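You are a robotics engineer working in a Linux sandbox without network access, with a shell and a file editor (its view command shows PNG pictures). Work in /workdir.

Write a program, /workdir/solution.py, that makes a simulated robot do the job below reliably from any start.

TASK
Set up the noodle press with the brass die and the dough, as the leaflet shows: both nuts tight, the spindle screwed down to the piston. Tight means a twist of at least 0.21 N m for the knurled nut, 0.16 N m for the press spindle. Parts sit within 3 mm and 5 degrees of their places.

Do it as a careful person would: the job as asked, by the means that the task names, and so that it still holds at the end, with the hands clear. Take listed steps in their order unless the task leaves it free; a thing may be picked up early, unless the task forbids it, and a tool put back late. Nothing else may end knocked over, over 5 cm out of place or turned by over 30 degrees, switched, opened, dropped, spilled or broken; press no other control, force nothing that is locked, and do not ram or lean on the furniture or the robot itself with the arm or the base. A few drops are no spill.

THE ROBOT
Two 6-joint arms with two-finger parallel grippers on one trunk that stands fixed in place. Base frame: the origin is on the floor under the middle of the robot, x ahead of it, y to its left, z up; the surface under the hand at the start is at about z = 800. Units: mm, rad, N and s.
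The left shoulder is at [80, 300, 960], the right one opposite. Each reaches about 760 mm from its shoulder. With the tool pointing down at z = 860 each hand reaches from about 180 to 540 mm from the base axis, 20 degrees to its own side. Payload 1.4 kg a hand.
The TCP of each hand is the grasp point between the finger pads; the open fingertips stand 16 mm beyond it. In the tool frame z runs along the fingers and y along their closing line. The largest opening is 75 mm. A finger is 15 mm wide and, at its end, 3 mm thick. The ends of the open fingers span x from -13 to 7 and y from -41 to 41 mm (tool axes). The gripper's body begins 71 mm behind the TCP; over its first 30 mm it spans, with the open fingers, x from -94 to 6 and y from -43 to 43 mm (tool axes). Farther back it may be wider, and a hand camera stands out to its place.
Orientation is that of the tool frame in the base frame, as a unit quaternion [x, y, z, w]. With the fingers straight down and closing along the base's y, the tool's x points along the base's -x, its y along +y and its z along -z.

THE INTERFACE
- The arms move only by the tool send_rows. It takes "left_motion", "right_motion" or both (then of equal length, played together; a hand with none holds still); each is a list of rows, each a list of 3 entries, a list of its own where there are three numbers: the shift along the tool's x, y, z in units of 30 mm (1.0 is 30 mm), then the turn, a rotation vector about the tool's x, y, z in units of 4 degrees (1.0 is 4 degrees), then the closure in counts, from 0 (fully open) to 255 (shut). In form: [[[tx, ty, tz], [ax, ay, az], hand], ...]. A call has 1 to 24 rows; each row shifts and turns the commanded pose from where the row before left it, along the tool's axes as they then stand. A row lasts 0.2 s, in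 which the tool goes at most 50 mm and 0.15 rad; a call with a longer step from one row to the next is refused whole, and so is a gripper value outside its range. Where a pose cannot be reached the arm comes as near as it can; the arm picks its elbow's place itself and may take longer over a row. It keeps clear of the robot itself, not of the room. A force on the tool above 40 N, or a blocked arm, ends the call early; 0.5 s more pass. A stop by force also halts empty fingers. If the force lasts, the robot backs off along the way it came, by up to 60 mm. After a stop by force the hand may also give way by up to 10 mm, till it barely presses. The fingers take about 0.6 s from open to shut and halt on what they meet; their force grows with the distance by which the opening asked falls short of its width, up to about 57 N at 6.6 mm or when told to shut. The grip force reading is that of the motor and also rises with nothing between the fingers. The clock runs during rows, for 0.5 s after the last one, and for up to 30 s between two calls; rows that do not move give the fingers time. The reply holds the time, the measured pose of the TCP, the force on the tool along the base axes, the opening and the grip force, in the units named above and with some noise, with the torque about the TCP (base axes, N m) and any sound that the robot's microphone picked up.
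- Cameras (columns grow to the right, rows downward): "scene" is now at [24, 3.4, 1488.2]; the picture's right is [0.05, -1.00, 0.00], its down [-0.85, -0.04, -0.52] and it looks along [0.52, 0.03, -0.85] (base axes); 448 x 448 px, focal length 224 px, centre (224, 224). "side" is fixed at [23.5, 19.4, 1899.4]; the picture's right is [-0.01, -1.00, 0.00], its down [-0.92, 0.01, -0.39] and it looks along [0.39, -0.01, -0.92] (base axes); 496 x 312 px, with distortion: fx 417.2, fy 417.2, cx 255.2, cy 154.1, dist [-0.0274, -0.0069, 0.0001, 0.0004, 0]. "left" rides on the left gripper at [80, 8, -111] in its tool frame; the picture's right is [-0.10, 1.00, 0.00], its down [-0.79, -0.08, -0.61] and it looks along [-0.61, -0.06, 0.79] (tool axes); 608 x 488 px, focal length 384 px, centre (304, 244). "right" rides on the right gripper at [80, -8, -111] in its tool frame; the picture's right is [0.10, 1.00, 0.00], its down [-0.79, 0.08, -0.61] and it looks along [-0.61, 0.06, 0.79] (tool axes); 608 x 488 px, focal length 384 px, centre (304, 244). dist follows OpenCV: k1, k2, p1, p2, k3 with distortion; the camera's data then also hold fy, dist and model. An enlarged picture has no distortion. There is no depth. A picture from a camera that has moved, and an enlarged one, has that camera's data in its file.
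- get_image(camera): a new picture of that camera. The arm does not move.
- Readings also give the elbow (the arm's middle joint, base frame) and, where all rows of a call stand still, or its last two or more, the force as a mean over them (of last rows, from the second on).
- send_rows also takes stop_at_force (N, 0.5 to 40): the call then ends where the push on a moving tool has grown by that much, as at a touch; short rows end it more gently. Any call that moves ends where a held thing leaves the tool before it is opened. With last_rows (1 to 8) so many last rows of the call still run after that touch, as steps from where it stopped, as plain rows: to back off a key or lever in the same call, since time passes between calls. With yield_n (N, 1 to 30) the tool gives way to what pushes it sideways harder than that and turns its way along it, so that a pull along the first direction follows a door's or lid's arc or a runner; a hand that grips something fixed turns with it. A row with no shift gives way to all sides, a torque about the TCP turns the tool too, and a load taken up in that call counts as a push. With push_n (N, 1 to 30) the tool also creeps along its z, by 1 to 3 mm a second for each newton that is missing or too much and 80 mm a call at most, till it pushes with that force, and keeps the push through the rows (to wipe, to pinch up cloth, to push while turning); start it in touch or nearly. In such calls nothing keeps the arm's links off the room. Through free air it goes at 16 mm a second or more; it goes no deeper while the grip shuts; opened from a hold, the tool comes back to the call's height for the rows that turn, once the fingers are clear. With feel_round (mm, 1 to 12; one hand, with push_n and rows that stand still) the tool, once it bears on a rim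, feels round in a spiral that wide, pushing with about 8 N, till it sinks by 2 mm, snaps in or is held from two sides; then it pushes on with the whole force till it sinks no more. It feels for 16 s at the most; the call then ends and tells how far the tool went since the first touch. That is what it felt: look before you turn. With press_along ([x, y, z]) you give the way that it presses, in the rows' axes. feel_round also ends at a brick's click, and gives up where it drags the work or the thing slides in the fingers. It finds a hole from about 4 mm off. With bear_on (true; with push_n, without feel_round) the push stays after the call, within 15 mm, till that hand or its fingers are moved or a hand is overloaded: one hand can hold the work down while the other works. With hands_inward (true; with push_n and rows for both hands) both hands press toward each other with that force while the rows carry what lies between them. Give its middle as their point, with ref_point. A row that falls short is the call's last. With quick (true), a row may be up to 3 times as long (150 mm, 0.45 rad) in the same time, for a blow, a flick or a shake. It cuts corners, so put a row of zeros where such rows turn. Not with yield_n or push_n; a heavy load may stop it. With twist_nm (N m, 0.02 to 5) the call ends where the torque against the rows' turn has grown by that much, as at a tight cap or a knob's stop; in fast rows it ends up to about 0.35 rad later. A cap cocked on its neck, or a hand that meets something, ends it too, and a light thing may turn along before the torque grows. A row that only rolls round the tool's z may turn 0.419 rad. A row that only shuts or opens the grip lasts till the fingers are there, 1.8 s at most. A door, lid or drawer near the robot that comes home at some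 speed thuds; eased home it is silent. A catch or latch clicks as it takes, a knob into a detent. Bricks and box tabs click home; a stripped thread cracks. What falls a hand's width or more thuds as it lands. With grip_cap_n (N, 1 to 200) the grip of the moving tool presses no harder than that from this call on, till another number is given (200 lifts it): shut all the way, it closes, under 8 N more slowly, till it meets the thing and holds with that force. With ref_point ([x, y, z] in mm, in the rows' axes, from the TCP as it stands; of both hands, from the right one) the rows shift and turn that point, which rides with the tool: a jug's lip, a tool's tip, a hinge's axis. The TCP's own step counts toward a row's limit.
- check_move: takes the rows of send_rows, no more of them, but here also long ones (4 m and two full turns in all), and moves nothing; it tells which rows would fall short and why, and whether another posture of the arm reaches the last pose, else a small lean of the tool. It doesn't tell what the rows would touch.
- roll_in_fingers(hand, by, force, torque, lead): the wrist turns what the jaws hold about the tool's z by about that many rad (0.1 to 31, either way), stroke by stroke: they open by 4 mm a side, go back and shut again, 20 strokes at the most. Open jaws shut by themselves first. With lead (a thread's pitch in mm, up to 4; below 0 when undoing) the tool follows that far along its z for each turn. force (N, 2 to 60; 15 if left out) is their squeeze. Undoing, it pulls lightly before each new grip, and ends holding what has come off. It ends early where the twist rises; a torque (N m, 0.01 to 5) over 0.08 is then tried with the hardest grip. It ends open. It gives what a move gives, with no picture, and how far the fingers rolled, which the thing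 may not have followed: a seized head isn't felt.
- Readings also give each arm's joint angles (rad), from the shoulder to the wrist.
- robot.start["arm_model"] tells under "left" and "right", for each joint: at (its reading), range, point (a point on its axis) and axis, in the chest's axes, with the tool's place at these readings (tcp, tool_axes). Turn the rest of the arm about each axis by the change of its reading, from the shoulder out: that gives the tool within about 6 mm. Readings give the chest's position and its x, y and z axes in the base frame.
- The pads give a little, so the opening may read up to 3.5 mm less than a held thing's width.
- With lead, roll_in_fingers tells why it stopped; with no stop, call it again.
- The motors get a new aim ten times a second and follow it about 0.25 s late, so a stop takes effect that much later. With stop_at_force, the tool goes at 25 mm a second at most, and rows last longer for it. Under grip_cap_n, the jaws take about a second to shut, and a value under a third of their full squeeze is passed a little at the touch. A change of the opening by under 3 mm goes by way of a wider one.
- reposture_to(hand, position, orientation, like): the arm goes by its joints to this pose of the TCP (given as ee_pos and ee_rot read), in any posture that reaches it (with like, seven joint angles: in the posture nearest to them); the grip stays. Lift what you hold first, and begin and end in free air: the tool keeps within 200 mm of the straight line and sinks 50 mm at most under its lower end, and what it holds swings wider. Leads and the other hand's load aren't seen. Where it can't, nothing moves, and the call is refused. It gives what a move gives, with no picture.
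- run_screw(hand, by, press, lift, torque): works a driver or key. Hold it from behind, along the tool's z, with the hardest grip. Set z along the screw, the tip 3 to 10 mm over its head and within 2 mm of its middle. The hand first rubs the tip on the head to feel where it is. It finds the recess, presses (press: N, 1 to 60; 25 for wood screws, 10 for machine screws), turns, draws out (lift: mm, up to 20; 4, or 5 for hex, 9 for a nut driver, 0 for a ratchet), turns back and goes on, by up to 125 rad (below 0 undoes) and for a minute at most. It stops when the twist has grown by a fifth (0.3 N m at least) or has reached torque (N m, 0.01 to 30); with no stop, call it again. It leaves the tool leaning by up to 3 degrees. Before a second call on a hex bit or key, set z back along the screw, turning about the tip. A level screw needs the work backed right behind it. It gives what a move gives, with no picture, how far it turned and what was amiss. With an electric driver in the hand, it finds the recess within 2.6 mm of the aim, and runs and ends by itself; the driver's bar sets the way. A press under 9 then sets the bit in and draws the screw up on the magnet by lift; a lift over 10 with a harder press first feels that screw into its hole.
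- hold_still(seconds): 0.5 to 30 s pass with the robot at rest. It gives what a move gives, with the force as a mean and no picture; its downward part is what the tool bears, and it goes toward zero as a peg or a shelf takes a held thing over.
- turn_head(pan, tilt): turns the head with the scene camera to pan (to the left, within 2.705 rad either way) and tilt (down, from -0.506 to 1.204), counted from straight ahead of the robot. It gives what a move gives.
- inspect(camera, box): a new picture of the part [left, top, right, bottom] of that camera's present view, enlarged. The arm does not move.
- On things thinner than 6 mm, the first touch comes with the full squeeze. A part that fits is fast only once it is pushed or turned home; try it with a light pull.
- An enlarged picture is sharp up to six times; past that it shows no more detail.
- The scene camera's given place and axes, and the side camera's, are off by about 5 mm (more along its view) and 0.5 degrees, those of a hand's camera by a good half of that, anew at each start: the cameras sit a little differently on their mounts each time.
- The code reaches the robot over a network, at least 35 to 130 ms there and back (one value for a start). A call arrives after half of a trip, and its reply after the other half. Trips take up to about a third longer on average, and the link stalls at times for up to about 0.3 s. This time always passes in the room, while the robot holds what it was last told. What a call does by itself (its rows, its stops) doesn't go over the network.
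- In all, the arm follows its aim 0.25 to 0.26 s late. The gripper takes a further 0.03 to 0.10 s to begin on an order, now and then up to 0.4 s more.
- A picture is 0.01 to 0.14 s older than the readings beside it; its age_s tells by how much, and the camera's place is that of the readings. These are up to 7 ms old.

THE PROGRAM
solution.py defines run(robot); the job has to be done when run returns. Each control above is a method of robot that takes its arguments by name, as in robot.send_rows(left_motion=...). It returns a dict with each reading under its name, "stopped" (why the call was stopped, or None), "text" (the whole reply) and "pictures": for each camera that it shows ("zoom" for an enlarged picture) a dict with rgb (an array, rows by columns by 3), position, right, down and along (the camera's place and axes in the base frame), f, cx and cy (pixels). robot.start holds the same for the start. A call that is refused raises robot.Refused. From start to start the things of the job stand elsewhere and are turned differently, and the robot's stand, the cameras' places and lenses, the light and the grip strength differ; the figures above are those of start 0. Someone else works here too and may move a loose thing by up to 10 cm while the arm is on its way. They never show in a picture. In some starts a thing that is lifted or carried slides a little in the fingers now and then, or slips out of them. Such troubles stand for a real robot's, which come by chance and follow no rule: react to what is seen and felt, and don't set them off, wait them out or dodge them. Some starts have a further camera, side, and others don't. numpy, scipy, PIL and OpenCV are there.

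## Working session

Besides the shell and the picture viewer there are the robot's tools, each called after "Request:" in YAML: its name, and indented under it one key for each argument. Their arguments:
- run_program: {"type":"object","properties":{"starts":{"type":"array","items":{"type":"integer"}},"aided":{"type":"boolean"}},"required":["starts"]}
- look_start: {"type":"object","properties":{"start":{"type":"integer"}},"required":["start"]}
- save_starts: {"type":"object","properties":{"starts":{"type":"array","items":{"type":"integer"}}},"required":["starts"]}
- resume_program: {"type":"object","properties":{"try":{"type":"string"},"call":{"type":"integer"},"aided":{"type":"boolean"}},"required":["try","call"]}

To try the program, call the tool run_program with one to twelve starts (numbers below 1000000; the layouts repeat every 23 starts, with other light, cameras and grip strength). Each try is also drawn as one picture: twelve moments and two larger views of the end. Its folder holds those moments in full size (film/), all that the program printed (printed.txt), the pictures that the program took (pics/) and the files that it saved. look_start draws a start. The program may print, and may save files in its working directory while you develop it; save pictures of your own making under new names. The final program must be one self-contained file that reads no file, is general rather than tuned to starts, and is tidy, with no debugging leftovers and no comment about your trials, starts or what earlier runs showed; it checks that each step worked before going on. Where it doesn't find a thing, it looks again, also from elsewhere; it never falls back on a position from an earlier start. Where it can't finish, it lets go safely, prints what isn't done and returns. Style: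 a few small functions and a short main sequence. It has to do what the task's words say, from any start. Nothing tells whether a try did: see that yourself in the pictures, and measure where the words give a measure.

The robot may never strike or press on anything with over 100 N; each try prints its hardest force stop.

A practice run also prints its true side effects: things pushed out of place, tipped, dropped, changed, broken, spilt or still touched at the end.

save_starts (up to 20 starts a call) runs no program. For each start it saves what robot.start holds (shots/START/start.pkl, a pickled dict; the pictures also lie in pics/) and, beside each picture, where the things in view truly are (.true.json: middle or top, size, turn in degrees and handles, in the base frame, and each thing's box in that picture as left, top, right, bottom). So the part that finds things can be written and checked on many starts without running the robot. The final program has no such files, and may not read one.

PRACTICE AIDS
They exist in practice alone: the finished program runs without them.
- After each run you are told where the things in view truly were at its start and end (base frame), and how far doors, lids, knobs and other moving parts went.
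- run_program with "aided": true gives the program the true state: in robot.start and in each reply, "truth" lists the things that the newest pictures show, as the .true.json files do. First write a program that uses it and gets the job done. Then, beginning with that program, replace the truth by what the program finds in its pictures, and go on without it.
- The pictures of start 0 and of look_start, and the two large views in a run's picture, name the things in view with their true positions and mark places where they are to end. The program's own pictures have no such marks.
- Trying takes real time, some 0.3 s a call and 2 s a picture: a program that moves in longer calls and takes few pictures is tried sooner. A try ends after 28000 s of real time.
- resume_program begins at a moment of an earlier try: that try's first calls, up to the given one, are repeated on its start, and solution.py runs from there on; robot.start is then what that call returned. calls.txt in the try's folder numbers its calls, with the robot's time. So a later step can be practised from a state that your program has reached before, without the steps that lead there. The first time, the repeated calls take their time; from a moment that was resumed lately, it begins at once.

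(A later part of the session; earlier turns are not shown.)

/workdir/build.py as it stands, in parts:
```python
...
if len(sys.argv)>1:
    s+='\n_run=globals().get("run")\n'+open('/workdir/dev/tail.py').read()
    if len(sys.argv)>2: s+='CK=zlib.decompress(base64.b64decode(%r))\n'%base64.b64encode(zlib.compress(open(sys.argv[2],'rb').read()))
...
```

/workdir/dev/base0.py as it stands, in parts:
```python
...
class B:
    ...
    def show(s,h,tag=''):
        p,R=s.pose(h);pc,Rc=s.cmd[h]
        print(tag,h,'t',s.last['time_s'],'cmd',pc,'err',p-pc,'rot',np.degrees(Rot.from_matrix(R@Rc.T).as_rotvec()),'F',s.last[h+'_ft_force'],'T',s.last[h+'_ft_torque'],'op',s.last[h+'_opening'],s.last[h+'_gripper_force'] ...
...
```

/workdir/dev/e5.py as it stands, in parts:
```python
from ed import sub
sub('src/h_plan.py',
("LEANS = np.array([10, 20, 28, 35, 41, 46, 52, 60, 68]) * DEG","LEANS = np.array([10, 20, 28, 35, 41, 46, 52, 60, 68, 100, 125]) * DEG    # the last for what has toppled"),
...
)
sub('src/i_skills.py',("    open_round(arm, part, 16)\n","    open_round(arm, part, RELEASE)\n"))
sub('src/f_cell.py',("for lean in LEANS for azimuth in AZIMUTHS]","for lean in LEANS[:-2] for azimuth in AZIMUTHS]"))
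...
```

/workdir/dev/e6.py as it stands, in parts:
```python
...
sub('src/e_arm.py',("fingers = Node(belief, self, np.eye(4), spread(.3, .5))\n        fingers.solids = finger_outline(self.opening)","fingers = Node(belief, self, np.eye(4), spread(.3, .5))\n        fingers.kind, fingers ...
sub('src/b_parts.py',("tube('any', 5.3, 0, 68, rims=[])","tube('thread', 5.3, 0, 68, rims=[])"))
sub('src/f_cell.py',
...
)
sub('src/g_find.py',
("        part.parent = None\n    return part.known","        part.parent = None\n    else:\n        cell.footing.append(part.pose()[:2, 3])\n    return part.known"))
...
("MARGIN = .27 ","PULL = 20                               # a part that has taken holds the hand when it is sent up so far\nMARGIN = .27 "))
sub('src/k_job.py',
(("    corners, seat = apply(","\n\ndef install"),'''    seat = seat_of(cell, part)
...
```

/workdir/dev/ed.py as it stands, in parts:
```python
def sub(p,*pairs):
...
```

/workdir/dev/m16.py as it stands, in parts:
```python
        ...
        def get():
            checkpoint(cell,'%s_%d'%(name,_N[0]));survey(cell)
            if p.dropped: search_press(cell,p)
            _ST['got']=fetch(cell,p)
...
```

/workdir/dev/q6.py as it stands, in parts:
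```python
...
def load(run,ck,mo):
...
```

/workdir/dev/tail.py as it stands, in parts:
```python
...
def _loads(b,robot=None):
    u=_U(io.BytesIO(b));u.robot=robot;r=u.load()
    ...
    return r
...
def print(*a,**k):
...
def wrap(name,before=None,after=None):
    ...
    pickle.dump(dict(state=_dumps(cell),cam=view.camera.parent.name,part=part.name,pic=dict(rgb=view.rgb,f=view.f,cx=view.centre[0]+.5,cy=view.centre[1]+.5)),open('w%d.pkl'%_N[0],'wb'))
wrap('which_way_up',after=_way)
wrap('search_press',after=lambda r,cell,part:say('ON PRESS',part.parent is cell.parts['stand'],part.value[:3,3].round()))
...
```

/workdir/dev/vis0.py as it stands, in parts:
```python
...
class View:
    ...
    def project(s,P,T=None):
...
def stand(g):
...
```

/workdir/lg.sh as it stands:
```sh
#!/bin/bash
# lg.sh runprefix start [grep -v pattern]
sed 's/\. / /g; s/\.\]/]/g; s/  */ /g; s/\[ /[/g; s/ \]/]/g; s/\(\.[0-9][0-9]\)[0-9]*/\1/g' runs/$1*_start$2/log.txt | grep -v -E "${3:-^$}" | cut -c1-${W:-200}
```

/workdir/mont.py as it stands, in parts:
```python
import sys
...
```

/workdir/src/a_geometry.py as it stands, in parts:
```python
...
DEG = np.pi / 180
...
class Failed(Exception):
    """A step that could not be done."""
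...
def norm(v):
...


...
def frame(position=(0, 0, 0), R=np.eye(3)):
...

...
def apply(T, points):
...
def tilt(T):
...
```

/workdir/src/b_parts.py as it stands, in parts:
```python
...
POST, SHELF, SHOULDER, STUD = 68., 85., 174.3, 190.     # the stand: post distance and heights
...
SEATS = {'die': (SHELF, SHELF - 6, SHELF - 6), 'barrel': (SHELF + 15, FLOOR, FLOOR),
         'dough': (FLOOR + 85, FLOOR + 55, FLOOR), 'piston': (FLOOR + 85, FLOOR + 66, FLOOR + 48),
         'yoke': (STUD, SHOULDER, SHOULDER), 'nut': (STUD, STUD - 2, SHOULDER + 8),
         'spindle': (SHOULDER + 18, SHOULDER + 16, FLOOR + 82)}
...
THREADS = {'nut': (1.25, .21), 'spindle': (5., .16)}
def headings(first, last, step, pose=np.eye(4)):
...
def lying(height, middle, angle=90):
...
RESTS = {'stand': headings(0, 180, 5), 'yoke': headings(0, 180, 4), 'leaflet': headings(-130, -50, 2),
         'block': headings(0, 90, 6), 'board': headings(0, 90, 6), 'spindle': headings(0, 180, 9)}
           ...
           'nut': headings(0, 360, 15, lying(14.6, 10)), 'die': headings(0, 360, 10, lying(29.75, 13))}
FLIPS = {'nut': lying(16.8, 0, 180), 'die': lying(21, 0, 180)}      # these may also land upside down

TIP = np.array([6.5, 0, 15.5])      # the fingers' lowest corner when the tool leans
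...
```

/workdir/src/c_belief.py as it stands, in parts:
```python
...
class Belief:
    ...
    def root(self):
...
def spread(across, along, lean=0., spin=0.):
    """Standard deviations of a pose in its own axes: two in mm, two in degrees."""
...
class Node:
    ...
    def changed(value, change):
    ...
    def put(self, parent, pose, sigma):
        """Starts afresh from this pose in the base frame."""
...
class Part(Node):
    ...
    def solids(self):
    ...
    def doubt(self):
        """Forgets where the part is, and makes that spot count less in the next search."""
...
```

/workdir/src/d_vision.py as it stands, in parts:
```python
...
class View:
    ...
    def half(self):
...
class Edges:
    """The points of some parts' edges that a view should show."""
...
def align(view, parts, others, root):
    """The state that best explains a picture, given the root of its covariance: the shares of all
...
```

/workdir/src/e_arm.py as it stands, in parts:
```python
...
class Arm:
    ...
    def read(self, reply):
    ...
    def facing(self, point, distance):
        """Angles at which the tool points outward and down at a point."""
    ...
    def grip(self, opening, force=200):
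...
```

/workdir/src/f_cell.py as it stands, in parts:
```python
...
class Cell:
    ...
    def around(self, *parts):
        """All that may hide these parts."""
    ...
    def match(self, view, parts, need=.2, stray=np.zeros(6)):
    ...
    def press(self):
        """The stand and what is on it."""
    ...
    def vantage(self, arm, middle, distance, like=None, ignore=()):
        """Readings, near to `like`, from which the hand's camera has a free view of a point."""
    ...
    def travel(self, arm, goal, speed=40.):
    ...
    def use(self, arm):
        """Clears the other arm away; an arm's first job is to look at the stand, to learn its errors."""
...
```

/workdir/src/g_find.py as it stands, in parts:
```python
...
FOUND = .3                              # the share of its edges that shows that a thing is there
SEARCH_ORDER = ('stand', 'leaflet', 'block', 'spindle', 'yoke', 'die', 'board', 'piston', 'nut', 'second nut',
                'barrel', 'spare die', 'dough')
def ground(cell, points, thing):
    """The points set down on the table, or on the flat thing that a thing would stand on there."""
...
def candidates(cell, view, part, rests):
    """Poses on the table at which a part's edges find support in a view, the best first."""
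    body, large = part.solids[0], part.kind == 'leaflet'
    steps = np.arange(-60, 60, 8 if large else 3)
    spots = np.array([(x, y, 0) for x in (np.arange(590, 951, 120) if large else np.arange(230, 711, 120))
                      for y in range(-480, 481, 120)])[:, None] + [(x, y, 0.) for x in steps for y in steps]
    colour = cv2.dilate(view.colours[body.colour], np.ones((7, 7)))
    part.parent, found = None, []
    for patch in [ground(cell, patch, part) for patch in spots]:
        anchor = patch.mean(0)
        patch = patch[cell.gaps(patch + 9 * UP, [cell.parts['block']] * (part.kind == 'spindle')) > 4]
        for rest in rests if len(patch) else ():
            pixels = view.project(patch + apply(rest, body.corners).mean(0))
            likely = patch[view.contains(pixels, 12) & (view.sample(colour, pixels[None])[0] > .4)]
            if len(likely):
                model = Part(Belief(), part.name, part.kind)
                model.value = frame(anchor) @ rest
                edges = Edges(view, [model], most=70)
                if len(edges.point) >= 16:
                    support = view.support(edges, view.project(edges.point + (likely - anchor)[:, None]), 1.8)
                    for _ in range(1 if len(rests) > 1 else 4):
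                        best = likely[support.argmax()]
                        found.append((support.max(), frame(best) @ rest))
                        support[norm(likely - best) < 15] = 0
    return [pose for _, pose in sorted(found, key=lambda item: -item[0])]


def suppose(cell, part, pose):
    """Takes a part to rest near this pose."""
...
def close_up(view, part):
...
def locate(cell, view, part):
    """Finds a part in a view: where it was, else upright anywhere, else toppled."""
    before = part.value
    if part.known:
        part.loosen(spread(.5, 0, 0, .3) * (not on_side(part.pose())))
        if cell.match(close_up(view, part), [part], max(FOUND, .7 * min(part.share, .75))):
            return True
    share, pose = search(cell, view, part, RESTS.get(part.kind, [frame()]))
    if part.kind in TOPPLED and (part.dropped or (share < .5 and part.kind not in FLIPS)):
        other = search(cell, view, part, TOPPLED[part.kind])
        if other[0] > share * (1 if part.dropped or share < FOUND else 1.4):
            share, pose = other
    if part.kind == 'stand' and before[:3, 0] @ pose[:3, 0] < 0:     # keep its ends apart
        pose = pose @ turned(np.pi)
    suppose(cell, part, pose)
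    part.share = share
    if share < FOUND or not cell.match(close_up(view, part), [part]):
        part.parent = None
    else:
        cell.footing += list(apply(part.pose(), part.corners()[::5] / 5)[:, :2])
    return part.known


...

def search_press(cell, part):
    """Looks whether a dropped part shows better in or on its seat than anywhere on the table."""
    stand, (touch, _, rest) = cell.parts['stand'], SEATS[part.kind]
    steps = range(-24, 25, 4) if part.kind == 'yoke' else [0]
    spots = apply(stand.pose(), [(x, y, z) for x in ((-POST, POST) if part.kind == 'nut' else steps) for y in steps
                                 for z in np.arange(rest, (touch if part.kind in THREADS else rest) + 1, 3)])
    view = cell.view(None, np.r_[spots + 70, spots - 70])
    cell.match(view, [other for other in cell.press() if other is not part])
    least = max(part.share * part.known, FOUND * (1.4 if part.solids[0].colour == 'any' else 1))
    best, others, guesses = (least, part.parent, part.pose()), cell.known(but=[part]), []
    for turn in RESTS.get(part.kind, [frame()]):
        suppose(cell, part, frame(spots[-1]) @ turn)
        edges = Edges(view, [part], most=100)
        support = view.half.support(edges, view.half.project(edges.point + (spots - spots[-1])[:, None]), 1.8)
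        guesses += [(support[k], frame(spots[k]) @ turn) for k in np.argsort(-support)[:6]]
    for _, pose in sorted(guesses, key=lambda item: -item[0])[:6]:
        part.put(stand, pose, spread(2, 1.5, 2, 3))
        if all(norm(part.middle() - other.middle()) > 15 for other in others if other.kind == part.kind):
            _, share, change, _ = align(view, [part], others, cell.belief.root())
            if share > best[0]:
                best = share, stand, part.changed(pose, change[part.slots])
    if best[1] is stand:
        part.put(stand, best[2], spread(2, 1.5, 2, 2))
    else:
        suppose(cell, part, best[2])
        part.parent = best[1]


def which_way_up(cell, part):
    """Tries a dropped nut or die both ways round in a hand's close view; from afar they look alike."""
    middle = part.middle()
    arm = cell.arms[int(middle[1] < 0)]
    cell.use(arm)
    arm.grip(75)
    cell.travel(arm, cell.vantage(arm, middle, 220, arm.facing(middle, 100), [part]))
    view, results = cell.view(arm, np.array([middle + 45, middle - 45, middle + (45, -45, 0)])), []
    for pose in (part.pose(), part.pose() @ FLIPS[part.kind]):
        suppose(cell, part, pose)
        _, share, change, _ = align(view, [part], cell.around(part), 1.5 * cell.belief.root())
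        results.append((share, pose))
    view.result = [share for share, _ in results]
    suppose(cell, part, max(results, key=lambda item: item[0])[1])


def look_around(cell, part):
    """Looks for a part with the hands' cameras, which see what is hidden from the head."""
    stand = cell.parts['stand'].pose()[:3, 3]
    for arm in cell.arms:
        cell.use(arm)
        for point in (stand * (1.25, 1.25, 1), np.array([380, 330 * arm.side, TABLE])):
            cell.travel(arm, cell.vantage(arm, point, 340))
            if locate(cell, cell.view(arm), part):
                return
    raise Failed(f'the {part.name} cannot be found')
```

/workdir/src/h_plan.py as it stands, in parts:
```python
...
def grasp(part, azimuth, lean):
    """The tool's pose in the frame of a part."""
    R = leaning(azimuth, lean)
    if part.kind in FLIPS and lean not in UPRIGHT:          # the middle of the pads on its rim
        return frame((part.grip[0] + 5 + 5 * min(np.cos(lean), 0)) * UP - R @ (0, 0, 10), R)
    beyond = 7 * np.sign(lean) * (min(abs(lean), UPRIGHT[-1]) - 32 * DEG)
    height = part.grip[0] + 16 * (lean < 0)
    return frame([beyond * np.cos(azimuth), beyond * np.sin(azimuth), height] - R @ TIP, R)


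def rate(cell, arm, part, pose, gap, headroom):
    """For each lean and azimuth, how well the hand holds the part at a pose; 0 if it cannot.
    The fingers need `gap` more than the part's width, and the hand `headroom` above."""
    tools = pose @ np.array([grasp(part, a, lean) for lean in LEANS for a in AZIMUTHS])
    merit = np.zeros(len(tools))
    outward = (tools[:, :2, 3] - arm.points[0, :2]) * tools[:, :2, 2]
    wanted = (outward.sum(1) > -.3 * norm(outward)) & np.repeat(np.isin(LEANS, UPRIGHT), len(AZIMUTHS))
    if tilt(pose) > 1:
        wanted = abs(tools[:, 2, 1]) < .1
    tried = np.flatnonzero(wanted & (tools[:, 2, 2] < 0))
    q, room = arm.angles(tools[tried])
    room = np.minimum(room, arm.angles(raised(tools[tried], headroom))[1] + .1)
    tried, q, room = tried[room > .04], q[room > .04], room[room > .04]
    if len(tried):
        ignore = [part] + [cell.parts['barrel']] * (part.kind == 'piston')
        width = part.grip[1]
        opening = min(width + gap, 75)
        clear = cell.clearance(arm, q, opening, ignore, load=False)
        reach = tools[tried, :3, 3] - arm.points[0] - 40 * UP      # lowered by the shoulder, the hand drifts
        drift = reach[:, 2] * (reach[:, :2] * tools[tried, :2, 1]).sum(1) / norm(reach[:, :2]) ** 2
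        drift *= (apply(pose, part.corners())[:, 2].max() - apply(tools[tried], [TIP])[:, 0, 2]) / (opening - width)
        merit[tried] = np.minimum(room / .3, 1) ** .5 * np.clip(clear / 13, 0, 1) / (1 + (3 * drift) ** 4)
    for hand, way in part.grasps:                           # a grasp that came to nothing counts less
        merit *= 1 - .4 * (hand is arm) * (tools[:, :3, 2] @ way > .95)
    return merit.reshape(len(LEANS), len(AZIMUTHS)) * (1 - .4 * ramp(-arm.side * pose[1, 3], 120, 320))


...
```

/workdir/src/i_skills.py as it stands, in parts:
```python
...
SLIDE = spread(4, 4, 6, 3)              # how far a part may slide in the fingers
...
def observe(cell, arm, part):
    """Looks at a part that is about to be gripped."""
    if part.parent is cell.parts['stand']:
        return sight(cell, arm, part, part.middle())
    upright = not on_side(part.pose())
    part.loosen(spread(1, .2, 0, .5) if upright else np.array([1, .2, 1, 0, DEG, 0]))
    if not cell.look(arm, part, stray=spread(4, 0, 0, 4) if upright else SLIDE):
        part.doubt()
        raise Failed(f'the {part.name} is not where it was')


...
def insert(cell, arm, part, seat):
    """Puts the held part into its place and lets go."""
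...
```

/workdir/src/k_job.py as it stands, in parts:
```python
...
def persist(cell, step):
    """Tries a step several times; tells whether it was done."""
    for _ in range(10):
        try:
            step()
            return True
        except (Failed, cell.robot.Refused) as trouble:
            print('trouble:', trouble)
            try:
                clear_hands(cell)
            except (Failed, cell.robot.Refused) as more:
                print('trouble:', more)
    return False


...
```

Request:
run_program:
  starts: [93,96,99,106]
  aided: true

```text
start 93: the program ran to its end; ended at 589 s after 455 calls; force stops 0; side effects: none; picture: runs/033_start93/film.png
truly, at the start (base frame, mm): press stand middle [441.0, 107.0, 895.0], turned 178.0 degrees; round noodle die middle [268.0, 357.0, 810.0], turned 58.0 degrees; press barrel middle [277.0, 126.0, 842.0], turned -105.0 degrees; rice dough roll middle [216.0, 202.0, 824.0], turned 166.0 degrees; press piston middle [501.0, -14.0, 817.0], turned 120.0 degrees; press yoke middle [306.0, -69.0, 809.0], turned -99.0 degrees; knurled nut middle [467.0, -279.0, 808.0], turned -129.0 degrees; knurled nut middle [331.0, -203.0, 808.0], turned -170.0 degrees; press spindle middle [467.0, -129.0, 854.0], turned -74.0 degrees; dough board middle [410.0, 310.0, 804.0], turned -86.0 degrees; flat noodle die middle [300.0, 205.0, 810.0], turned -90.0 degrees; spindle block middle [467.0, -129.0, 822.0], turned -89.0 degrees; leaflet middle [662.0, 205.0, 933.0], turned -87.0 degrees; steel bowl middle [540.0, -545.0, 830.0], turned 90.0 degrees; tea towel middle [650.0, 568.0, 803.0]; round chopping block middle [420.0, -710.0, 825.0], turned 90.0 degrees
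truly, at the end (base frame, mm): press stand middle [441.0, 107.0, 895.0], turned 178.0 degrees; round noodle die middle [423.0, -259.0, 810.0], turned 84.0 degrees; press barrel middle [277.0, 126.0, 842.0], turned -105.0 degrees; rice dough roll middle [216.0, 202.0, 824.0], turned 166.0 degrees; press piston middle [501.0, -14.0, 817.0], turned 120.0 degrees; press yoke middle [306.0, -69.0, 809.0], turned -99.0 degrees; knurled nut middle [706.0, -338.0, 814.0], turned -14.0 degrees; knurled nut middle [331.0, -203.0, 808.0], turned -170.0 degrees; press spindle middle [467.0, -129.0, 854.0], turned -74.0 degrees; flat noodle die middle [300.0, 205.0, 810.0], turned -90.0 degrees; dough board middle [410.0, 310.0, 804.0], turned -86.0 degrees; spindle block middle [467.0, -129.0, 822.0], turned -89.0 degrees; leaflet middle [662.0, 205.0, 933.0], turned -87.0 degrees
truly, parts that move: shiny gas stove cartridge lid turns from 0 (shut) to 105 (open) degrees: -0 at the start, -0 to -0 on the way, -0 at the end
trouble: no hand can take the nut
trouble: no hand can take the nut
trouble: the nut is not where it was
trouble: no hand can take the nut
trouble: no hand can take the nut
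trouble: no hand can take the nut
trouble: no hand can take the nut

start 96: the program ran to its end; ended at 412 s after 312 calls; force stops 0; side effects: none; picture: runs/033_start96/film.png
truly, at the start (base frame, mm): press stand middle [437.0, -30.0, 895.0], turned -105.0 degrees; round noodle die middle [353.0, 343.0, 810.0], turned -136.0 degrees; press barrel middle [584.0, 105.0, 842.0], turned 63.0 degrees; rice dough roll middle [461.0, 224.0, 832.0], turned -88.0 degrees; press piston middle [520.0, 356.0, 817.0], turned -31.0 degrees; press yoke middle [346.0, -308.0, 809.0], turned 81.0 degrees; knurled nut middle [390.0, -186.0, 808.0], turned 68.0 degrees; knurled nut middle [288.0, 83.0, 808.0], turned -48.0 degrees; press spindle middle [630.0, -157.0, 854.0], turned -84.0 degrees; flat noodle die middle [350.0, 205.0, 810.0], turned -90.0 degrees; dough board middle [445.0, 197.0, 804.0], turned -75.0 degrees; spindle block middle [630.0, -157.0, 822.0], turned -99.0 degrees; steel bowl middle [590.0, -545.0, 830.0], turned 90.0 degrees; leaflet middle [761.0, 136.0, 933.0], turned -83.0 degrees; tea towel middle [700.0, 568.0, 803.0]; round chopping block middle [470.0, -710.0, 825.0], turned 90.0 degrees
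truly, at the end (base frame, mm): press stand middle [437.0, -30.0, 895.0], turned -105.0 degrees; round noodle die middle [297.0, 49.0, 810.0], turned 176.0 degrees; press barrel middle [584.0, 105.0, 842.0], turned 63.0 degrees; rice dough roll middle [531.0, 166.0, 821.0], turned -89.0 degrees; press piston middle [520.0, 356.0, 817.0], turned -31.0 degrees; press yoke middle [346.0, -308.0, 809.0], turned 81.0 degrees; knurled nut middle [390.0, -186.0, 808.0], turned 68.0 degrees; knurled nut middle [493.0, 144.0, 814.0], turned 11.0 degrees; press spindle middle [630.0, -157.0, 854.0], turned -84.0 degrees; flat noodle die middle [350.0, 205.0, 810.0], turned -90.0 degrees; dough board middle [445.0, 197.0, 804.0], turned -75.0 degrees
trouble: the nut is not where it was
trouble: the nut is not where it was
trouble: no hand can take the nut
trouble: no hand can take the nut
trouble: the die is not where it was

start 99: the program ran to its end; ended at 489 s after 375 calls; force stops 0; side effects: np die on the floor; picture: runs/033_start99/film.png
truly, at the start (base frame, mm): press stand middle [527.0, -120.0, 895.0], turned 20.0 degrees; round noodle die middle [440.0, 293.0, 810.0], turned 18.0 degrees; press barrel middle [426.0, 208.0, 842.0], turned -100.0 degrees; rice dough roll middle [639.0, 80.0, 824.0], turned -105.0 degrees; press piston middle [505.0, 60.0, 817.0], turned 152.0 degrees; press yoke middle [501.0, -339.0, 809.0], turned 97.0 degrees; knurled nut middle [369.0, -109.0, 808.0], turned 8.0 degrees; knurled nut middle [377.0, -412.0, 808.0], turned -133.0 degrees; press spindle middle [649.0, -366.0, 854.0], turned -103.0 degrees; dough board middle [510.0, 160.0, 804.0], turned -86.0 degrees; flat noodle die middle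 [400.0, 55.0, 810.0], turned -90.0 degrees; round chopping block middle [520.0, -860.0, 825.0], turned 90.0 degrees; steel bowl middle [640.0, -695.0, 830.0], turned 90.0 degrees; tea towel middle [750.0, 418.0, 803.0]; spindle block middle [649.0, -366.0, 822.0], turned -118.0 degrees
truly, at the end (base frame, mm): press stand middle [527.0, -120.0, 895.0], turned 20.0 degrees; round noodle die middle [415.0, 131.0, 10.0], turned -87.0 degrees; press barrel middle [426.0, 208.0, 842.0], turned -100.0 degrees; rice dough roll middle [639.0, 80.0, 824.0], turned -105.0 degrees; press piston middle [505.0, 60.0, 817.0], turned 152.0 degrees; press yoke middle [501.0, -339.0, 809.0], turned 97.0 degrees; knurled nut middle [369.0, -109.0, 808.0], turned 8.0 degrees; knurled nut middle [494.0, -122.0, 831.0], turned 100.0 degrees; press spindle middle [649.0, -366.0, 854.0], turned -103.0 degrees; dough board middle [510.0, 162.0, 804.0], turned -86.0 degrees; flat noodle die middle [400.0, 55.0, 810.0], turned -90.0 degrees
truly, parts that move: shiny gas stove cartridge lid turns from 0 (shut) to 105 (open) degrees: -0 at the start, -0 to -0 on the way, -0 at the end
trouble: the nut is not where it was
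trouble: no hand can take the nut
trouble: no hand can take the nut
trouble: no hand can take the nut
trouble: the die is not where it was
trouble: the die cannot be found
trouble: the die cannot be found
trouble: the die cannot be found

start 106: the program ran to its end; ended at 594 s after 451 calls; force stops 0; side effects: none; picture: runs/033_start106/film.png
truly, at the start (base frame, mm): press stand middle [531.0, 100.0, 895.0], turned -91.0 degrees; round noodle die middle [366.0, 374.0, 810.0], turned -148.0 degrees; press barrel middle [398.0, 88.0, 842.0], turned 150.0 degrees; rice dough roll middle [586.0, 315.0, 824.0], turned -127.0 degrees; press piston middle [394.0, -1.0, 817.0], turned -120.0 degrees; press yoke middle [414.0, -200.0, 809.0], turned 104.0 degrees; knurled nut middle [332.0, -77.0, 808.0], turned -148.0 degrees; knurled nut middle [347.0, -289.0, 808.0], turned -91.0 degrees; press spindle middle [558.0, -169.0, 854.0], turned -63.0 degrees; flat noodle die middle [400.0, 205.0, 810.0], turned -90.0 degrees; dough board middle [510.0, 310.0, 804.0], turned -86.0 degrees; spindle block middle [558.0, -169.0, 822.0], turned -78.0 degrees; steel bowl middle [640.0, -545.0, 830.0], turned 90.0 degrees; leaflet middle [795.0, 137.0, 933.0], turned -70.0 degrees; round chopping block middle [520.0, -710.0, 825.0], turned 90.0 degrees
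truly, at the end (base frame, mm): press stand middle [531.0, 100.0, 895.0], turned -91.0 degrees; round noodle die middle [382.0, 248.0, 821.0], turned 142.0 degrees; press barrel middle [398.0, 88.0, 842.0], turned 150.0 degrees; rice dough roll middle [586.0, 315.0, 824.0], turned -127.0 degrees; press piston middle [394.0, -1.0, 817.0], turned -120.0 degrees; press yoke middle [414.0, -200.0, 809.0], turned 104.0 degrees; knurled nut middle [332.0, -77.0, 808.0], turned -148.0 degrees; knurled nut middle [656.0, -135.0, 814.0], turned -90.0 degrees; press spindle middle [559.0, -171.0, 854.0], turned -62.0 degrees; spindle block middle [559.0, -172.0, 822.0], turned -77.0 degrees; flat noodle die middle [400.0, 205.0, 810.0], turned -90.0 degrees; dough board middle [510.0, 310.0, 804.0], turned -86.0 degrees
truly, parts that move: shiny gas stove cartridge lid turns from 0 (shut) to 105 (open) degrees: -0 at the start, -0 to -0 on the way, -0 at the end
trouble: no hand can take the nut
trouble: no hand can take the nut
trouble: no hand can take the nut
trouble: no hand can take the nut
trouble: the die slipped out
trouble: the grip on the die missed
trouble: the die is not where it was
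trouble: the die is not where it was
trouble: the die is not where it was
trouble: the die is not where it was
```

```bash
cd /workdir; for s in 93 96 99 106; do echo == $s; W=175 ./lg.sh 033 $s "fit|lower|line_up|CHECKPOINT|grip [1-9]|ON PRESS False|SOUND|rise|PLAN (nut|die) $" | tail -n +3 | sed -E "s/, None//g; s/'d nut', //g; s/'e die', //g; s/unknown \[\]//; s/ F \[.*//" | cut -d' ' -f3- | awk '{printf "%s; ", $0} /GAVE|GOT/{print ""}'; echo; done
```

```text
== 93
#33 PLAN nut 1.00 right 10 0.86 left 35 [400 -20 800]; #48 grip 0 -> 28.9 58.9; #57 PLAN nut 0.95 left 20 ; #78 grip 0 -> 28.6 58.6; #80 GOT nut 21; 
#81 TRUTH ([399.0, -22.0], -89.0, 2, 817.0) ([331.0, -203.0], -170.0, 0, 800.0); #85 DROPPED nut [500 240 938.14] 80; #91 TRUTH ([409.0, 157.0], 162.0, 180, 817.0) ([331.0, -203.0], -170.0, 0, 800.0); #100 SURVEY 8s nut 42 [408 157] nut 50 [765 -390] ; #106 WAY UP [0.24 0.33] [-0.5 -0.9 -0 774 -375.6 815.1]; #106 PRINT trouble: no hand can take the nut; #119 SURVEY 9s nut 42 [407 156] nut 45 [205 220] ; #125 WAY UP [0.05 0.06] [1 0 -0 187.2 217.3 814.9]; #125 PRINT trouble: no hand can take the nut; #138 SURVEY 9s nut 42 [408 157] nut 37 [765 -390] ; #144 WAY UP [0.24 0.55] [-0 -0 -1 407.5 156.6 832.9]; #155 grip 0 -> 28.4 59.0; #157 ASIDE nut; #166 TRUTH ([268.0, 357.0], 58.0, 0, 800.0) ([396.0, -37.0], -161.0, 0, 800.0) ([331.0, -203.0], -170.0, 0, 800.0); #177 SURVEY 6s nut 95 [394 -38] nut 37 [765 -390] ; #182 WAY UP [0.44 0.26] [-0 -0 1 394.3 -37.9 800]; #182 PLAN nut 0.95 left 20 ; #192 PRINT trouble: the nut is not where it was; #205 SURVEY 6s nut 88 [363 -114] nut 36 [765 -390] ; #211 WAY UP [0.52 0.21] [-0 0 1 363.5 -114 799.9]; #211 PLAN nut 0.86 right 35 ; #224 grip 0 -> 29.0 59.3; #226 GOT nut 36; 
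#227 TRUTH ([363.0, -116.0], -160.0, 1, 825.0) ([331.0, -203.0], -170.0, 0, 800.0); #230 DROPPED nut [580 -200 960.94] 81; #236 TRUTH ([706.0, -338.0], -14.0, 90, 796.0) ([331.0, -203.0], -170.0, 0, 800.0); #245 SURVEY 7s nut 37 [695 -342] nut 82 [706 -333] ; #251 WAY UP [0.21 0.26] [0.2 1 -0 701.7 -349.8 814.5]; #251 PRINT trouble: no hand can take the nut; #264 SURVEY 7s nut 33 [694 -338] nut 56 [706 -333] ; #270 WAY UP [0.24 0.23] [-0.2 -1 0 705.8 -333.5 814.5]; #270 PRINT trouble: no hand can take the nut; #283 SURVEY 7s nut 29 [676 -303] nut 45 [689 -337] ; #289 WAY UP [0.24 0.26] [0.7 -0.7 -0 677.6 -324.6 814.4]; #289 PRINT trouble: no hand can take the nut; #303 SURVEY 8s nut 34 [676 -302] nut 39 [706 -333] ; #309 WAY UP [0.26 0.19] [-0.2 -1 0 705.8 -333.5 814.4]; #309 PRINT trouble: no hand can take the nut; #313 GAVE UP; 
#322 SURVEY 8s nut 29 [676 -302] nut 41 [570 81] ; #322 PLAN die 0.82 left 10 0.71 left 28 [500 240 800]; #335 grip 0 -> 58.9 34.2; #344 PLAN die 0.71 left 28 ; #357 grip 0 -> 59.0 34.9; #359 GOT die 28; 
#360 TRUTH ([491.0, 240.0], 18.0, 2, 819.0); #365 DROPPED die [440 -260 893.81] 82; #372 TRUTH ([466.0, -299.0], 68.0, 0, 800.0); #381 SURVEY 10s die 82 [464 -300] die 39 [468 -304] ; #387 WAY UP [0.43 0.22] [-0 -0 1 463.7 -300.5 800.6]; #387 PLAN die 0.42 right 28 ; #398 grip 0 -> 58.7 34.0; #400 GOT die 28; 
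#401 TRUTH ([459.0, -298.0], 69.0, 2, 819.0); #405 DROPPED die [500 -260 969.27] 81; #411 TRUTH ([584.0, -315.0], 165.0, 0, 800.0); #420 SURVEY 9s die 58 [582 -317] die 36 [578 -317] ; #426 WAY UP [0.46 0.29] [-0 0 1 581.7 -317.4 800.4]; #426 PLAN die 0.42 right 28 ; #438 grip 0 -> 58.6 34.7; #441 GOT die 28; 
#442 TRUTH ([576.0, -315.0], 165.0, 3, 809.0); #443 ASIDE die; #452 TRUTH ([423.0, -259.0], 84.0, 0, 800.0) ([706.0, -338.0], -14.0, 90, 796.0) ([331.0, -203.0], -170.0, 0, 800.0); 
== 96
#35 PLAN nut 0.90 left 28 ; #50 grip 0 -> 28.1 52.1; #52 GOT nut 29; 
#53 TRUTH ([390.0, -186.0], 68.0, 0, 800.0) ([290.0, 85.0], -46.0, 0, 825.0); #56 DROPPED nut [560 220 937.15] 82; #64 TRUTH ([390.0, -186.0], 68.0, 0, 800.0) ([490.0, 164.0], 72.0, 33, 794.0); #73 SURVEY 11s nut 37 [487 168] nut 40 [494 164] ; #79 WAY UP [0.15 0.17] [1 -0.3 -0 477.5 168.9 815.3]; #86 PRINT trouble: the nut is not where it was; #99 SURVEY 11s nut 27 [487 168] nut 30 [474 170] ; #105 WAY UP [0.14 0.18] [-1 0.3 -0 490.5 165.4 815]; #114 PRINT trouble: the nut is not where it was; #127 SURVEY 9s nut 37 [649 23] nut 47 [749 -548] ; #137 WAY UP [0.06 0.1] [-0.6 -0.8 -0 761.4 -537 815.7]; #137 PRINT trouble: no hand can take the nut; #150 SURVEY 10s nut 18 [487 169] nut 34 [472 158] ; #156 WAY UP [0.13 0.16] [0.4 -0.9 -0 467.7 175.4 815.7]; #156 PRINT trouble: no hand can take the nut; #160 GAVE UP; 
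#169 SURVEY 10s nut 19 [409 484] nut 35 [592 533] ; #169 PLAN die 0.59 left 20 ; #188 grip 0 -> 58.3 29.8; #190 GOT die 19; 
#191 TRUTH ([343.0, 341.0], -136.0, 2, 820.0); #195 DROPPED die [560 220 946.62] 82; #201 TRUTH ([447.0, 259.0], 174.0, 1, 800.0); #210 SURVEY 21s die 15 [430 192] die 37 [412 258] nut 25 [622 212] nut 49 [470 154] dough 27 [620 11] dough 56 [499 171] ; #216 WAY UP [0.17 0.18] [-1 0.1 -0 432.4 256.1 831.7]; #220 PRINT trouble: the die is not where it was; #233 SURVEY 7s die 76 [438 264] die 34 [421 252] ; #239 WAY UP [0.29 0.22] [0 -0 1 437.9 264 802]; #239 PLAN die 0.62 left 28 ; #250 grip 0 -> 59.1 29.7; #253 GOT die 28; 
#254 TRUTH ([444.0, 261.0], 174.0, 2, 816.0); #258 DROPPED die [300 60 923.25] 85; #265 TRUTH ([364.0, 122.0], 156.0, 0, 800.0); #274 SURVEY 7s die 85 [357 125] die 35 [359 127] ; #280 WAY UP [0.43 0.23] [0 -0 1 356.7 124.6 802.3]; #280 PLAN die 0.70 right 28 ; #297 grip 0 -> 58.5 30.5; #300 GOT die 27; 
#301 TRUTH ([357.0, 112.0], 156.0, 4, 805.0); #302 ASIDE die; #310 TRUTH ([297.0, 49.0], 176.0, 0, 800.0) ([390.0, -186.0], 68.0, 0, 800.0) ([493.0, 144.0], 11.0, 90, 796.0); 
== 99
#33 PLAN nut 0.91 right 28 ; #50 grip 0 -> 27.9 59.8; #52 GOT nut 30; 
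#53 TRUTH ([369.0, -109.0], 8.0, 0, 800.0) ([377.0, -411.0], -132.0, 0, 826.0); #57 DROPPED nut [440 -20 952.77] 90; #66 TRUTH ([369.0, -109.0], 8.0, 0, 800.0) ([480.0, 101.0], 165.0, 90, 794.0); #75 SURVEY 9s nut 44 [482 101] nut 69 [482 111] ; #84 WAY UP [0.59 0.28] [-0.2 -1 0 482 111.2 815.3]; #98 grip 0 -> 28.9 59.9; #100 ASIDE nut; #109 TRUTH ([440.0, 293.0], 18.0, 0, 800.0) ([369.0, -109.0], 8.0, 0, 800.0) ([427.0, -17.0], -126.0, 0, 800.0); #120 SURVEY 8s nut 98 [428 -16] nut 46 [435 -15] ; #125 WAY UP [0.41 0.28] [0 -0 1 428.4 -15.7 800.4]; #125 PLAN nut 0.77 right 46 ; #139 grip 0 -> 28.7 60.3; #141 GOT nut 47; 
#142 TRUTH ([369.0, -109.0], 8.0, 0, 800.0) ([424.0, -19.0], -126.0, 1, 824.0); #145 DROPPED nut [580 -260 938.4] 82; #151 TRUTH ([369.0, -109.0], 8.0, 0, 800.0) ([494.0, -122.0], 100.0, 90, 811.0); #160 SURVEY 7s nut 51 [693 136] nut 58 [225 341] ; #167 WAY UP [0.35 0.08] [0.8 -0.5 0 224.5 340.3 815.2]; #175 PRINT trouble: the nut is not where it was; #188 SURVEY 7s nut 50 [693 137] nut 43 [774 -422] ; #195 WAY UP [0.17 0.18] [0 -0 -1 693.1 136.6 817.1]; #195 PRINT trouble: no hand can take the nut; #209 SURVEY 8s nut 36 [693 137] nut 39 [772 -420] ; #216 WAY UP [0.11 0.16] [0.7 0.7 -0 759.9 -432.2 814.8]; #216 PRINT trouble: no hand can take the nut; #230 SURVEY 9s nut 36 [690 -91] nut 34 [679 136] ; #236 WAY UP [0.12 0.14] [-0 -0 -1 690.4 -90.9 817.1]; #236 PRINT trouble: no hand can take the nut; #241 GAVE UP; 
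#250 SURVEY 8s nut 35 [693 137] nut 34 [762 -434] ; #250 PLAN die 0.96 left 10 0.71 right 28 [280 80 800]; #265 grip 0 -> 58.1 34.6; #275 PLAN die 0.71 right 28 ; #283 PRINT trouble: the die is not where it was; #296 SURVEY 3s die 17 [661 -546] unknown ['die']; #296 LOOK AROUND die; #312 PRINT trouble: the die cannot be found; #325 SURVEY 3s die 16 [661 -546] unknown ['die']; #325 LOOK AROUND die; #341 PRINT trouble: the die cannot be found; #354 SURVEY 3s die 17 [661 -546] unknown ['die']; #354 LOOK AROUND die; #371 PRINT trouble: the die cannot be found; #375 GAVE UP; 

== 106
#31 PLAN nut 0.72 right 46 ; #46 grip 0 -> 29.0 59.9; #48 GOT nut 46; 
#49 TRUTH ([332.0, -77.0], -148.0, 0, 800.0) ([348.0, -289.0], -91.0, 1, 828.0); #52 DROPPED nut [480 -80 950.17] 92; #60 TRUTH ([332.0, -77.0], -148.0, 0, 800.0) ([656.0, -135.0], -90.0, 90, 796.0); #69 SURVEY 8s nut 52 [665 -141] nut 63 [672 -141] ; #75 WAY UP [0.21 0.28] [1 -0.1 -0 655.5 -140 815.3]; #75 PRINT trouble: no hand can take the nut; #88 SURVEY 8s nut 35 [665 -141] nut 52 [651 -141] ; #94 WAY UP [0.33 0.23] [1 0 0 651.1 -140.9 815.2]; #94 PRINT trouble: no hand can take the nut; #107 SURVEY 12s nut 25 [665 -141] nut 43 [627 -135] ; #113 WAY UP [0.22 0.22] [1 0 0 626.6 -134.4 815.2]; #113 PRINT trouble: no hand can take the nut; #127 SURVEY 12s nut 24 [665 -141] nut 37 [651 -141] ; #133 WAY UP [0.15 0.2] [-1 -0 -0 667.9 -140.4 815.2]; #133 PRINT trouble: no hand can take the nut; #137 GAVE UP; 
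#146 SURVEY 11s nut 20 [399 502] nut 29 [627 -135] unknown ['nut']; #146 PLAN die 0.71 left 28 ; #163 grip 0 -> 58.0 35.5; #165 GOT die 27; 
#166 TRUTH ([360.0, 373.0], -148.0, 2, 823.0); #171 DROPPED die [480 -80 927.7] 93; #181 TRUTH ([521.0, -108.0], -45.0, 0, 800.0); #190 SURVEY 13s die 84 [523 -113] die 40 [529 -115] nut 17 [666 -142] nut 32 [626 -134] ; #196 WAY UP [0.48 0.14] [-0 -0 1 523.4 -113.2 799.5]; #196 PLAN die 0.93 left 41 0.71 left 28 [480 -80 799]; #215 grip 0 -> 58.6 34.0; #232 WAY UP [0.42 0.2] [0 0 1 474.6 -76 799.5]; #232 PLAN die 0.71 left 28 ; #247 grip 0 -> 58.9 35.4; #248 STOP stopped in row 7 (left hand): the held thing left the tool; the comman; #249 PRINT trouble: the die slipped out; #262 SURVEY 4s die 83 [472 -69] die 58 [478 -70] ; #268 WAY UP [0.52 0.22] [0 0 1 472.1 -68.8 799.7]; #268 PLAN die 0.41 left 28 ; #290 grip 0 -> 0.0 36.7; #290 PRINT trouble: the grip on the die missed; #303 SURVEY 1s ; #309 WAY UP [0.53 0.23] [0 -0 1 472 -68.6 799.8]; #309 PLAN die 0.29 left 28 ; #327 grip 0 -> 58.9 34.2; #329 GOT die 28; 
#330 TRUTH ([467.0, -62.0], -14.0, 1, 819.0); #334 DROPPED die [360 280 953.29] 78; #341 TRUTH ([382.0, 248.0], 142.0, 34, 790.0); #350 SURVEY 6s die 31 [388 246] die 45 [381 239] ; #356 WAY UP [0.17 0.15] [0.2 1 0 381.1 238.9 829.6]; #365 PRINT trouble: the die is not where it was; #379 SURVEY 6s die 31 [389 246] die 27 [375 230] ; #385 WAY UP [0.19 0.21] [-0 -0 -1 389 245.8 821.3]; #389 PRINT trouble: the die is not where it was; #403 SURVEY 8s die 22 [389 246] die 32 [343 237] ; #409 WAY UP [0.17 0.15] [0.9 -0.3 0 342.6 236.7 829.9]; #416 PRINT trouble: the die is not where it was; #431 SURVEY 7s die 22 [388 246] die 22 [347 247] unknown ['die']; #432 LOOK AROUND die; #443 WAY UP [0.01 0.01] [-1 0.1 0 458.2 -407.4 829.9];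 #447 PRINT trouble: the die is not where it was; #451 GAVE UP; 
```

```bash
cd /workdir; W=150 ./lg.sh 033 106 | awk '$2=="#268"{f=1} $2=="#294"{f=0} f' | head -30; R=runs/033_start; python3 mont.py v/a.png 4 0.62 ${R}96/w79.jpg ${R}106/w356.jpg ${R}106/w75.jpg ${R}93/w251.jpg ${R}93/w144.jpg ${R}96/w216.jpg ${R}99/w167.jpg ${R}93/w106.jpg
```

```text
 358 #268 WAY UP [0.52 0.22] [0 0 1 472.1 -68.8 799.7]
 358 #268 PLAN die 0.41 left 28 
 363 #271 fit 37 r f383 stand q 0.61 own 0.61 z 0.6 [-0.6 -0.4 -0.3]
 364 #272 grip 75 -> 75.3 0.1 F [-0.4 -1.1 -0.3]
 370 #275 fit 38 l f383 die q 0.60 own 0.60 z 0.3 [-0.2 -0.4 -0.9]
 373 #278 fit 39 l f383 die q 0.54 own 0.54 z 0.9 [0.7 0.7 0.8]
 377 #280 line_up 2 4.1 -> 1.5
 377 #281 fit 40 l f383 die q 0.62 own 0.62 z 1.0 [-0.6 -0.4 -0.8]
 385 #287 lower 6 [5.7 -3.3 14.3]
 385 #288 fit 41 l f383 die q 0.55 own 0.55 z 1.3 [0.6 1.2 0.4]
 386 #289 grip 64 -> 63.7 0.0 F [2.1 -3 0.8]
 389 #290 grip 0 -> 0.0 36.7 F [2.1 -2 -0.1]
 389 #290 PRINT trouble: the grip on the die missed
 390 #291 grip 30.0 -> 30.0 0.0 F [2.1 -2.9 -0.7]
```

View /workdir/v/a.png

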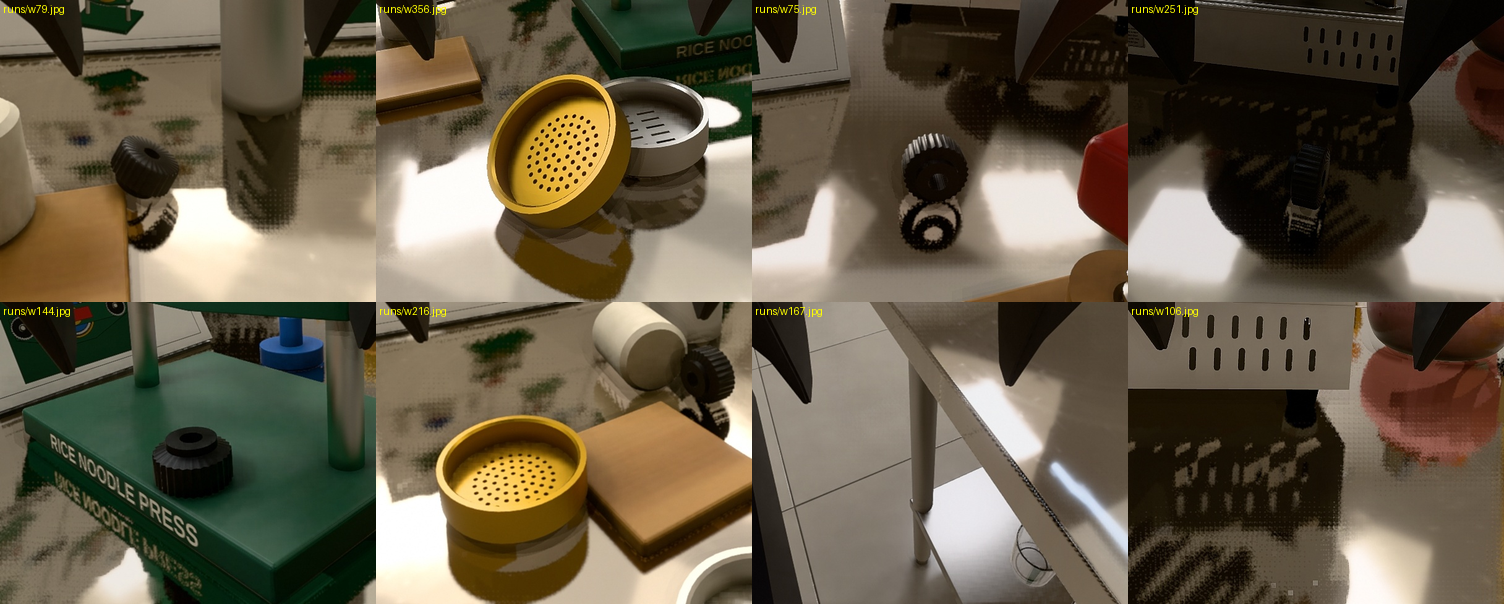

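```bash
cd /workdir; cat > /tmp/e4.py <<'EOF'
import sys; sys.path.insert(0,'/workdir/dev')
from ed import sub
sub('src/b_parts.py',
("""FLIPS = {'nut': lying(16.8, 0, 180), 'die': lying(21, 0, 180)}      # these may also land upside down
""","""
# The flat round parts may also land propped up or upside down.
DISCS = ('nut', 'die')
TUMBLED = [pose for angle, step in ((0, 360), (17, 45), (34, 30), (51, 20), (90, 15), (150, 30), (180, 360))
           for pose in headings(0, 360, step, lying(0, 0, angle))]
"""))
sub('src/g_find.py',
(("def search_press(cell, part):","def look_around"),'''def matches(cell, view, part, spots, turns):
    """Tries a part with each turn at each spot. Returns the best matches' shares of edges and poses."""
    guesses, found = [], []
    for turn in turns:
        suppose(cell, part, frame(spots.mean(0)) @ turn)
        edges = Edges(view, [part], most=100)
        if len(edges.point) >= 16:
            pixels = view.half.project(edges.point + (spots - spots.mean(0))[:, None])
            support = view.half.support(edges, pixels, 1.8 if edges.scale[0] < 3 else 3)
            guesses += [(support[k], frame(spots[k]) @ turn) for k in np.argsort(-support)[:1 + (len(turns) < 50)]]
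    for _, pose in sorted(guesses, key=lambda item: -item[0])[:14]:
        part.put(cell.table, pose, spread(2, 2, 2 + 3 * (abs(pose[2, 2]) < .99), 3))
        _, share, change, _ = align(close_up(view, part), [part], cell.around(part), cell.belief.root())
        if share:
            found.append((share, part.changed(pose, change[part.slots])))
    return sorted(found, key=lambda item: -item[0])


def search_press(cell, part):
    """Looks whether a dropped part shows better in or on its seat than anywhere on the table."""
    stand, (touch, _, rest) = cell.parts['stand'], SEATS[part.kind]
    steps = range(-24, 25, 4) if part.kind == 'yoke' else [0]
    spots = apply(stand.pose(), [(x, y, z) for x in ((-POST, POST) if part.kind == 'nut' else steps) for y in steps
                                 for z in np.arange(rest, (touch if part.kind in THREADS else rest) + 1, 3)])
    for other in cell.press():
        spots = spots[(other.kind != part.kind) | (norm(spots - other.middle()) > 30)]
    view, parent, place = cell.view(None, np.r_[spots + 70, spots - 70]), part.parent, part.pose()
    cell.match(view, cell.press())
    least = max(part.share * part.known, FOUND * (1.4 if part.solids[0].colour == 'any' else 1))
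    for share, pose in matches(cell, view, part, spots, RESTS.get(part.kind, [frame()])):
        if share > least:
            return part.put(stand, pose, spread(2, 1.5, 2, 2))
    suppose(cell, part, place)
    part.parent = parent


def examine(cell, part):
    """Finds from a hand's close view how a dropped nut or die lies; from afar that does not show."""
    middle = part.middle()
    arm = cell.arms[int(middle[1] < 0)]
    cell.use(arm)
    arm.grip(75)
    cell.travel(arm, cell.vantage(arm, middle, 220, arm.facing(middle, 100), [part]))
    view = cell.view(arm, middle + np.array([(45, 45, 45), (-45, -45, -45), (45, -45, 0)]))
    steps, corners = np.arange(-22, 23, 2), part.corners()
    spots = ground(cell, middle[None], part) + [(x, y, 0) for x in steps for y in steps]
    turns = [frame((*-10 * turn[:2, 2], -apply(turn, corners)[:, 2].min())) @ turn for turn in TUMBLED]
    place, found = part.pose(), matches(cell, view, part, spots, turns)
    view.result = [share for share, _ in found[:3]]
    if not found or found[0][0] < .25:
        suppose(cell, part, place)
        part.doubt()
        raise Failed(f'the {part.name} is not where it seemed to be')
    suppose(cell, part, max(found, key=lambda item: item[0] + .04 * (abs(item[1][2, 2]) > .99))[1])


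'''),
("""    else:
        cell.footing += list""","""    elif not (part.dropped or part.missed):
        cell.footing += list"""),
("""        for rest in rests if len(patch) else ():""","""        if part.dropped:
            patch = patch[norm(abs(patch[:, :2]) - cell.arms[0].points[0, :2]) < REACH]
        for rest in rests if len(patch) else ():"""),
("SEARCH_ORDER = ","REACH = 620                             # how far from its shoulder a hand can take things off the table\nSEARCH_ORDER = "))
sub('src/h_plan.py',("in FLIPS","in DISCS"),
("""    if tilt(pose) > 1:
        wanted = abs(tools[:, 2, 1]) < .1""","""    if tilt(pose) > .2:
        wanted = (wanted | (tilt(pose) > 1)) & (abs(tools[:, 2, 1]) < .1)"""))
sub('src/k_job.py',("in FLIPS","in DISCS"),("which_way_up","examine"),("range(10)","range(12)"))
sub('src/i_skills.py',("stray=spread(4, 0, 0, 4) if upright else SLIDE","stray=spread(4, 0, 0, 4) if upright and not part.dropped else SLIDE"))
sub('dev/tail.py',("wrap('which_way_up'","wrap('examine'"))
EOF
python3 /tmp/e4.py; python3 build.py dev/m8.py
cat > dev/q9.py <<'EOF'
exec(open('/workdir/dev/q6.py').read().split("if sys.argv")[0])
for st in sys.argv[1:]:
  for f in sorted(glob.glob(f'/workdir/runs/033_start{st}/w*.pkl'),key=lambda f:int(f.split('/w')[-1][:-4])):
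    d=pickle.load(open(f,'rb'));cell=_loads(d['state']);p=cell.parts[d['part']];arm=cell.arms[d['cam']=='right']
    view=View(d['pic'],arm.camera);cell.view=lambda *a:view;cell.use=cell.travel=arm.grip=lambda *a:0;cell.vantage=lambda *a:0;_ST['view']=view
    t=time.time()
    for a in cell.arms: a.grip=arm.grip
    try: examine(cell,p);r='tilt %.0f'%(tilt(p.pose())/DEG),p.middle().round(),p.pose()[:2,2].round(1)
    except Failed: r=['none']
    t=time.time()-t
    if p.known: r+=('merit %.2f'%max(rate(cell,a,p,p.pose(),30,40).max() for a in cell.arms),)
    print(st,f.split('/')[-1],p.name,np.round(view.result,2),*r,'%.0fs'%t,flush=True)
EOF
(python3 dev/q9.py 93 96 > /tmp/o1 2>&1 &); python3 dev/q9.py 99 106; sleep 3; cat /tmp/o1
```

```text
Traceback (most recent call last):
  File "/workdir/dev/q9.py", line 8, in <module>
    try: examine(cell,p);r='tilt %.0f'%(tilt(p.pose())/DEG),p.middle().round(),p.pose()[:2,2].round(1)
         ~~~~~~~^^^^^^^^
  File "/workdir/solution.py", line 2078, in g
    if after: after(r,*a,**k)
              ~~~~~^^^^^^^^^^
  File "/workdir/solution.py", line 2103, in _way
    pickle.dump(dict(state=_dumps(cell),cam=view.camera.parent.name,part=part.name,pic=dict(rgb=view.rgb,f=view.f,cx=view.centre[0]+.5,cy=view.centre[1]+.5)),open('w%d.pkl'%_N[0],'wb'))
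                           ~~~~~~^^^^^^
  File "/workdir/solution.py", line 2002, in _dumps
    b=io.BytesIO();p=_P(b);pid=p.persistent_id;p.dump(o);return b.getvalue()
                                               ~~~~~~^^^
_pickle.PicklingError: Can't pickle <function <lambda> at 0x7ff132c540e0>: attribute lookup <lambda> on __main__ failedTraceback (most recent call last):
  File "/workdir/dev/q9.py", line 8, in <module>
    try: examine(cell,p);r='tilt %.0f'%(tilt(p.pose())/DEG),p.middle().round(),p.pose()[:2,2].round(1)
         ~~~~~~~^^^^^^^^
  File "/workdir/solution.py", line 2078, in g
    if after: after(r,*a,**k)
              ~~~~~^^^^^^^^^^
  File "/workdir/solution.py", line 2103, in _way
    pickle.dump(dict(state=_dumps(cell),cam=view.camera.parent.name,part=part.name,pic=dict(rgb=view.rgb,f=view.f,cx=view.centre[0]+.5,cy=view.centre[1]+.5)),open('w%d.pkl'%_N[0],'wb'))
                           ~~~~~~^^^^^^
  File "/workdir/solution.py", line 2002, in _dumps
    b=io.BytesIO();p=_P(b);pid=p.persistent_id;p.dump(o);return b.getvalue()
                                               ~~~~~~^^^
_pickle.PicklingError: Can't pickle <function <lambda> at 0x7f29222540e0>: attribute lookup <lambda> on __main__ failed
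```

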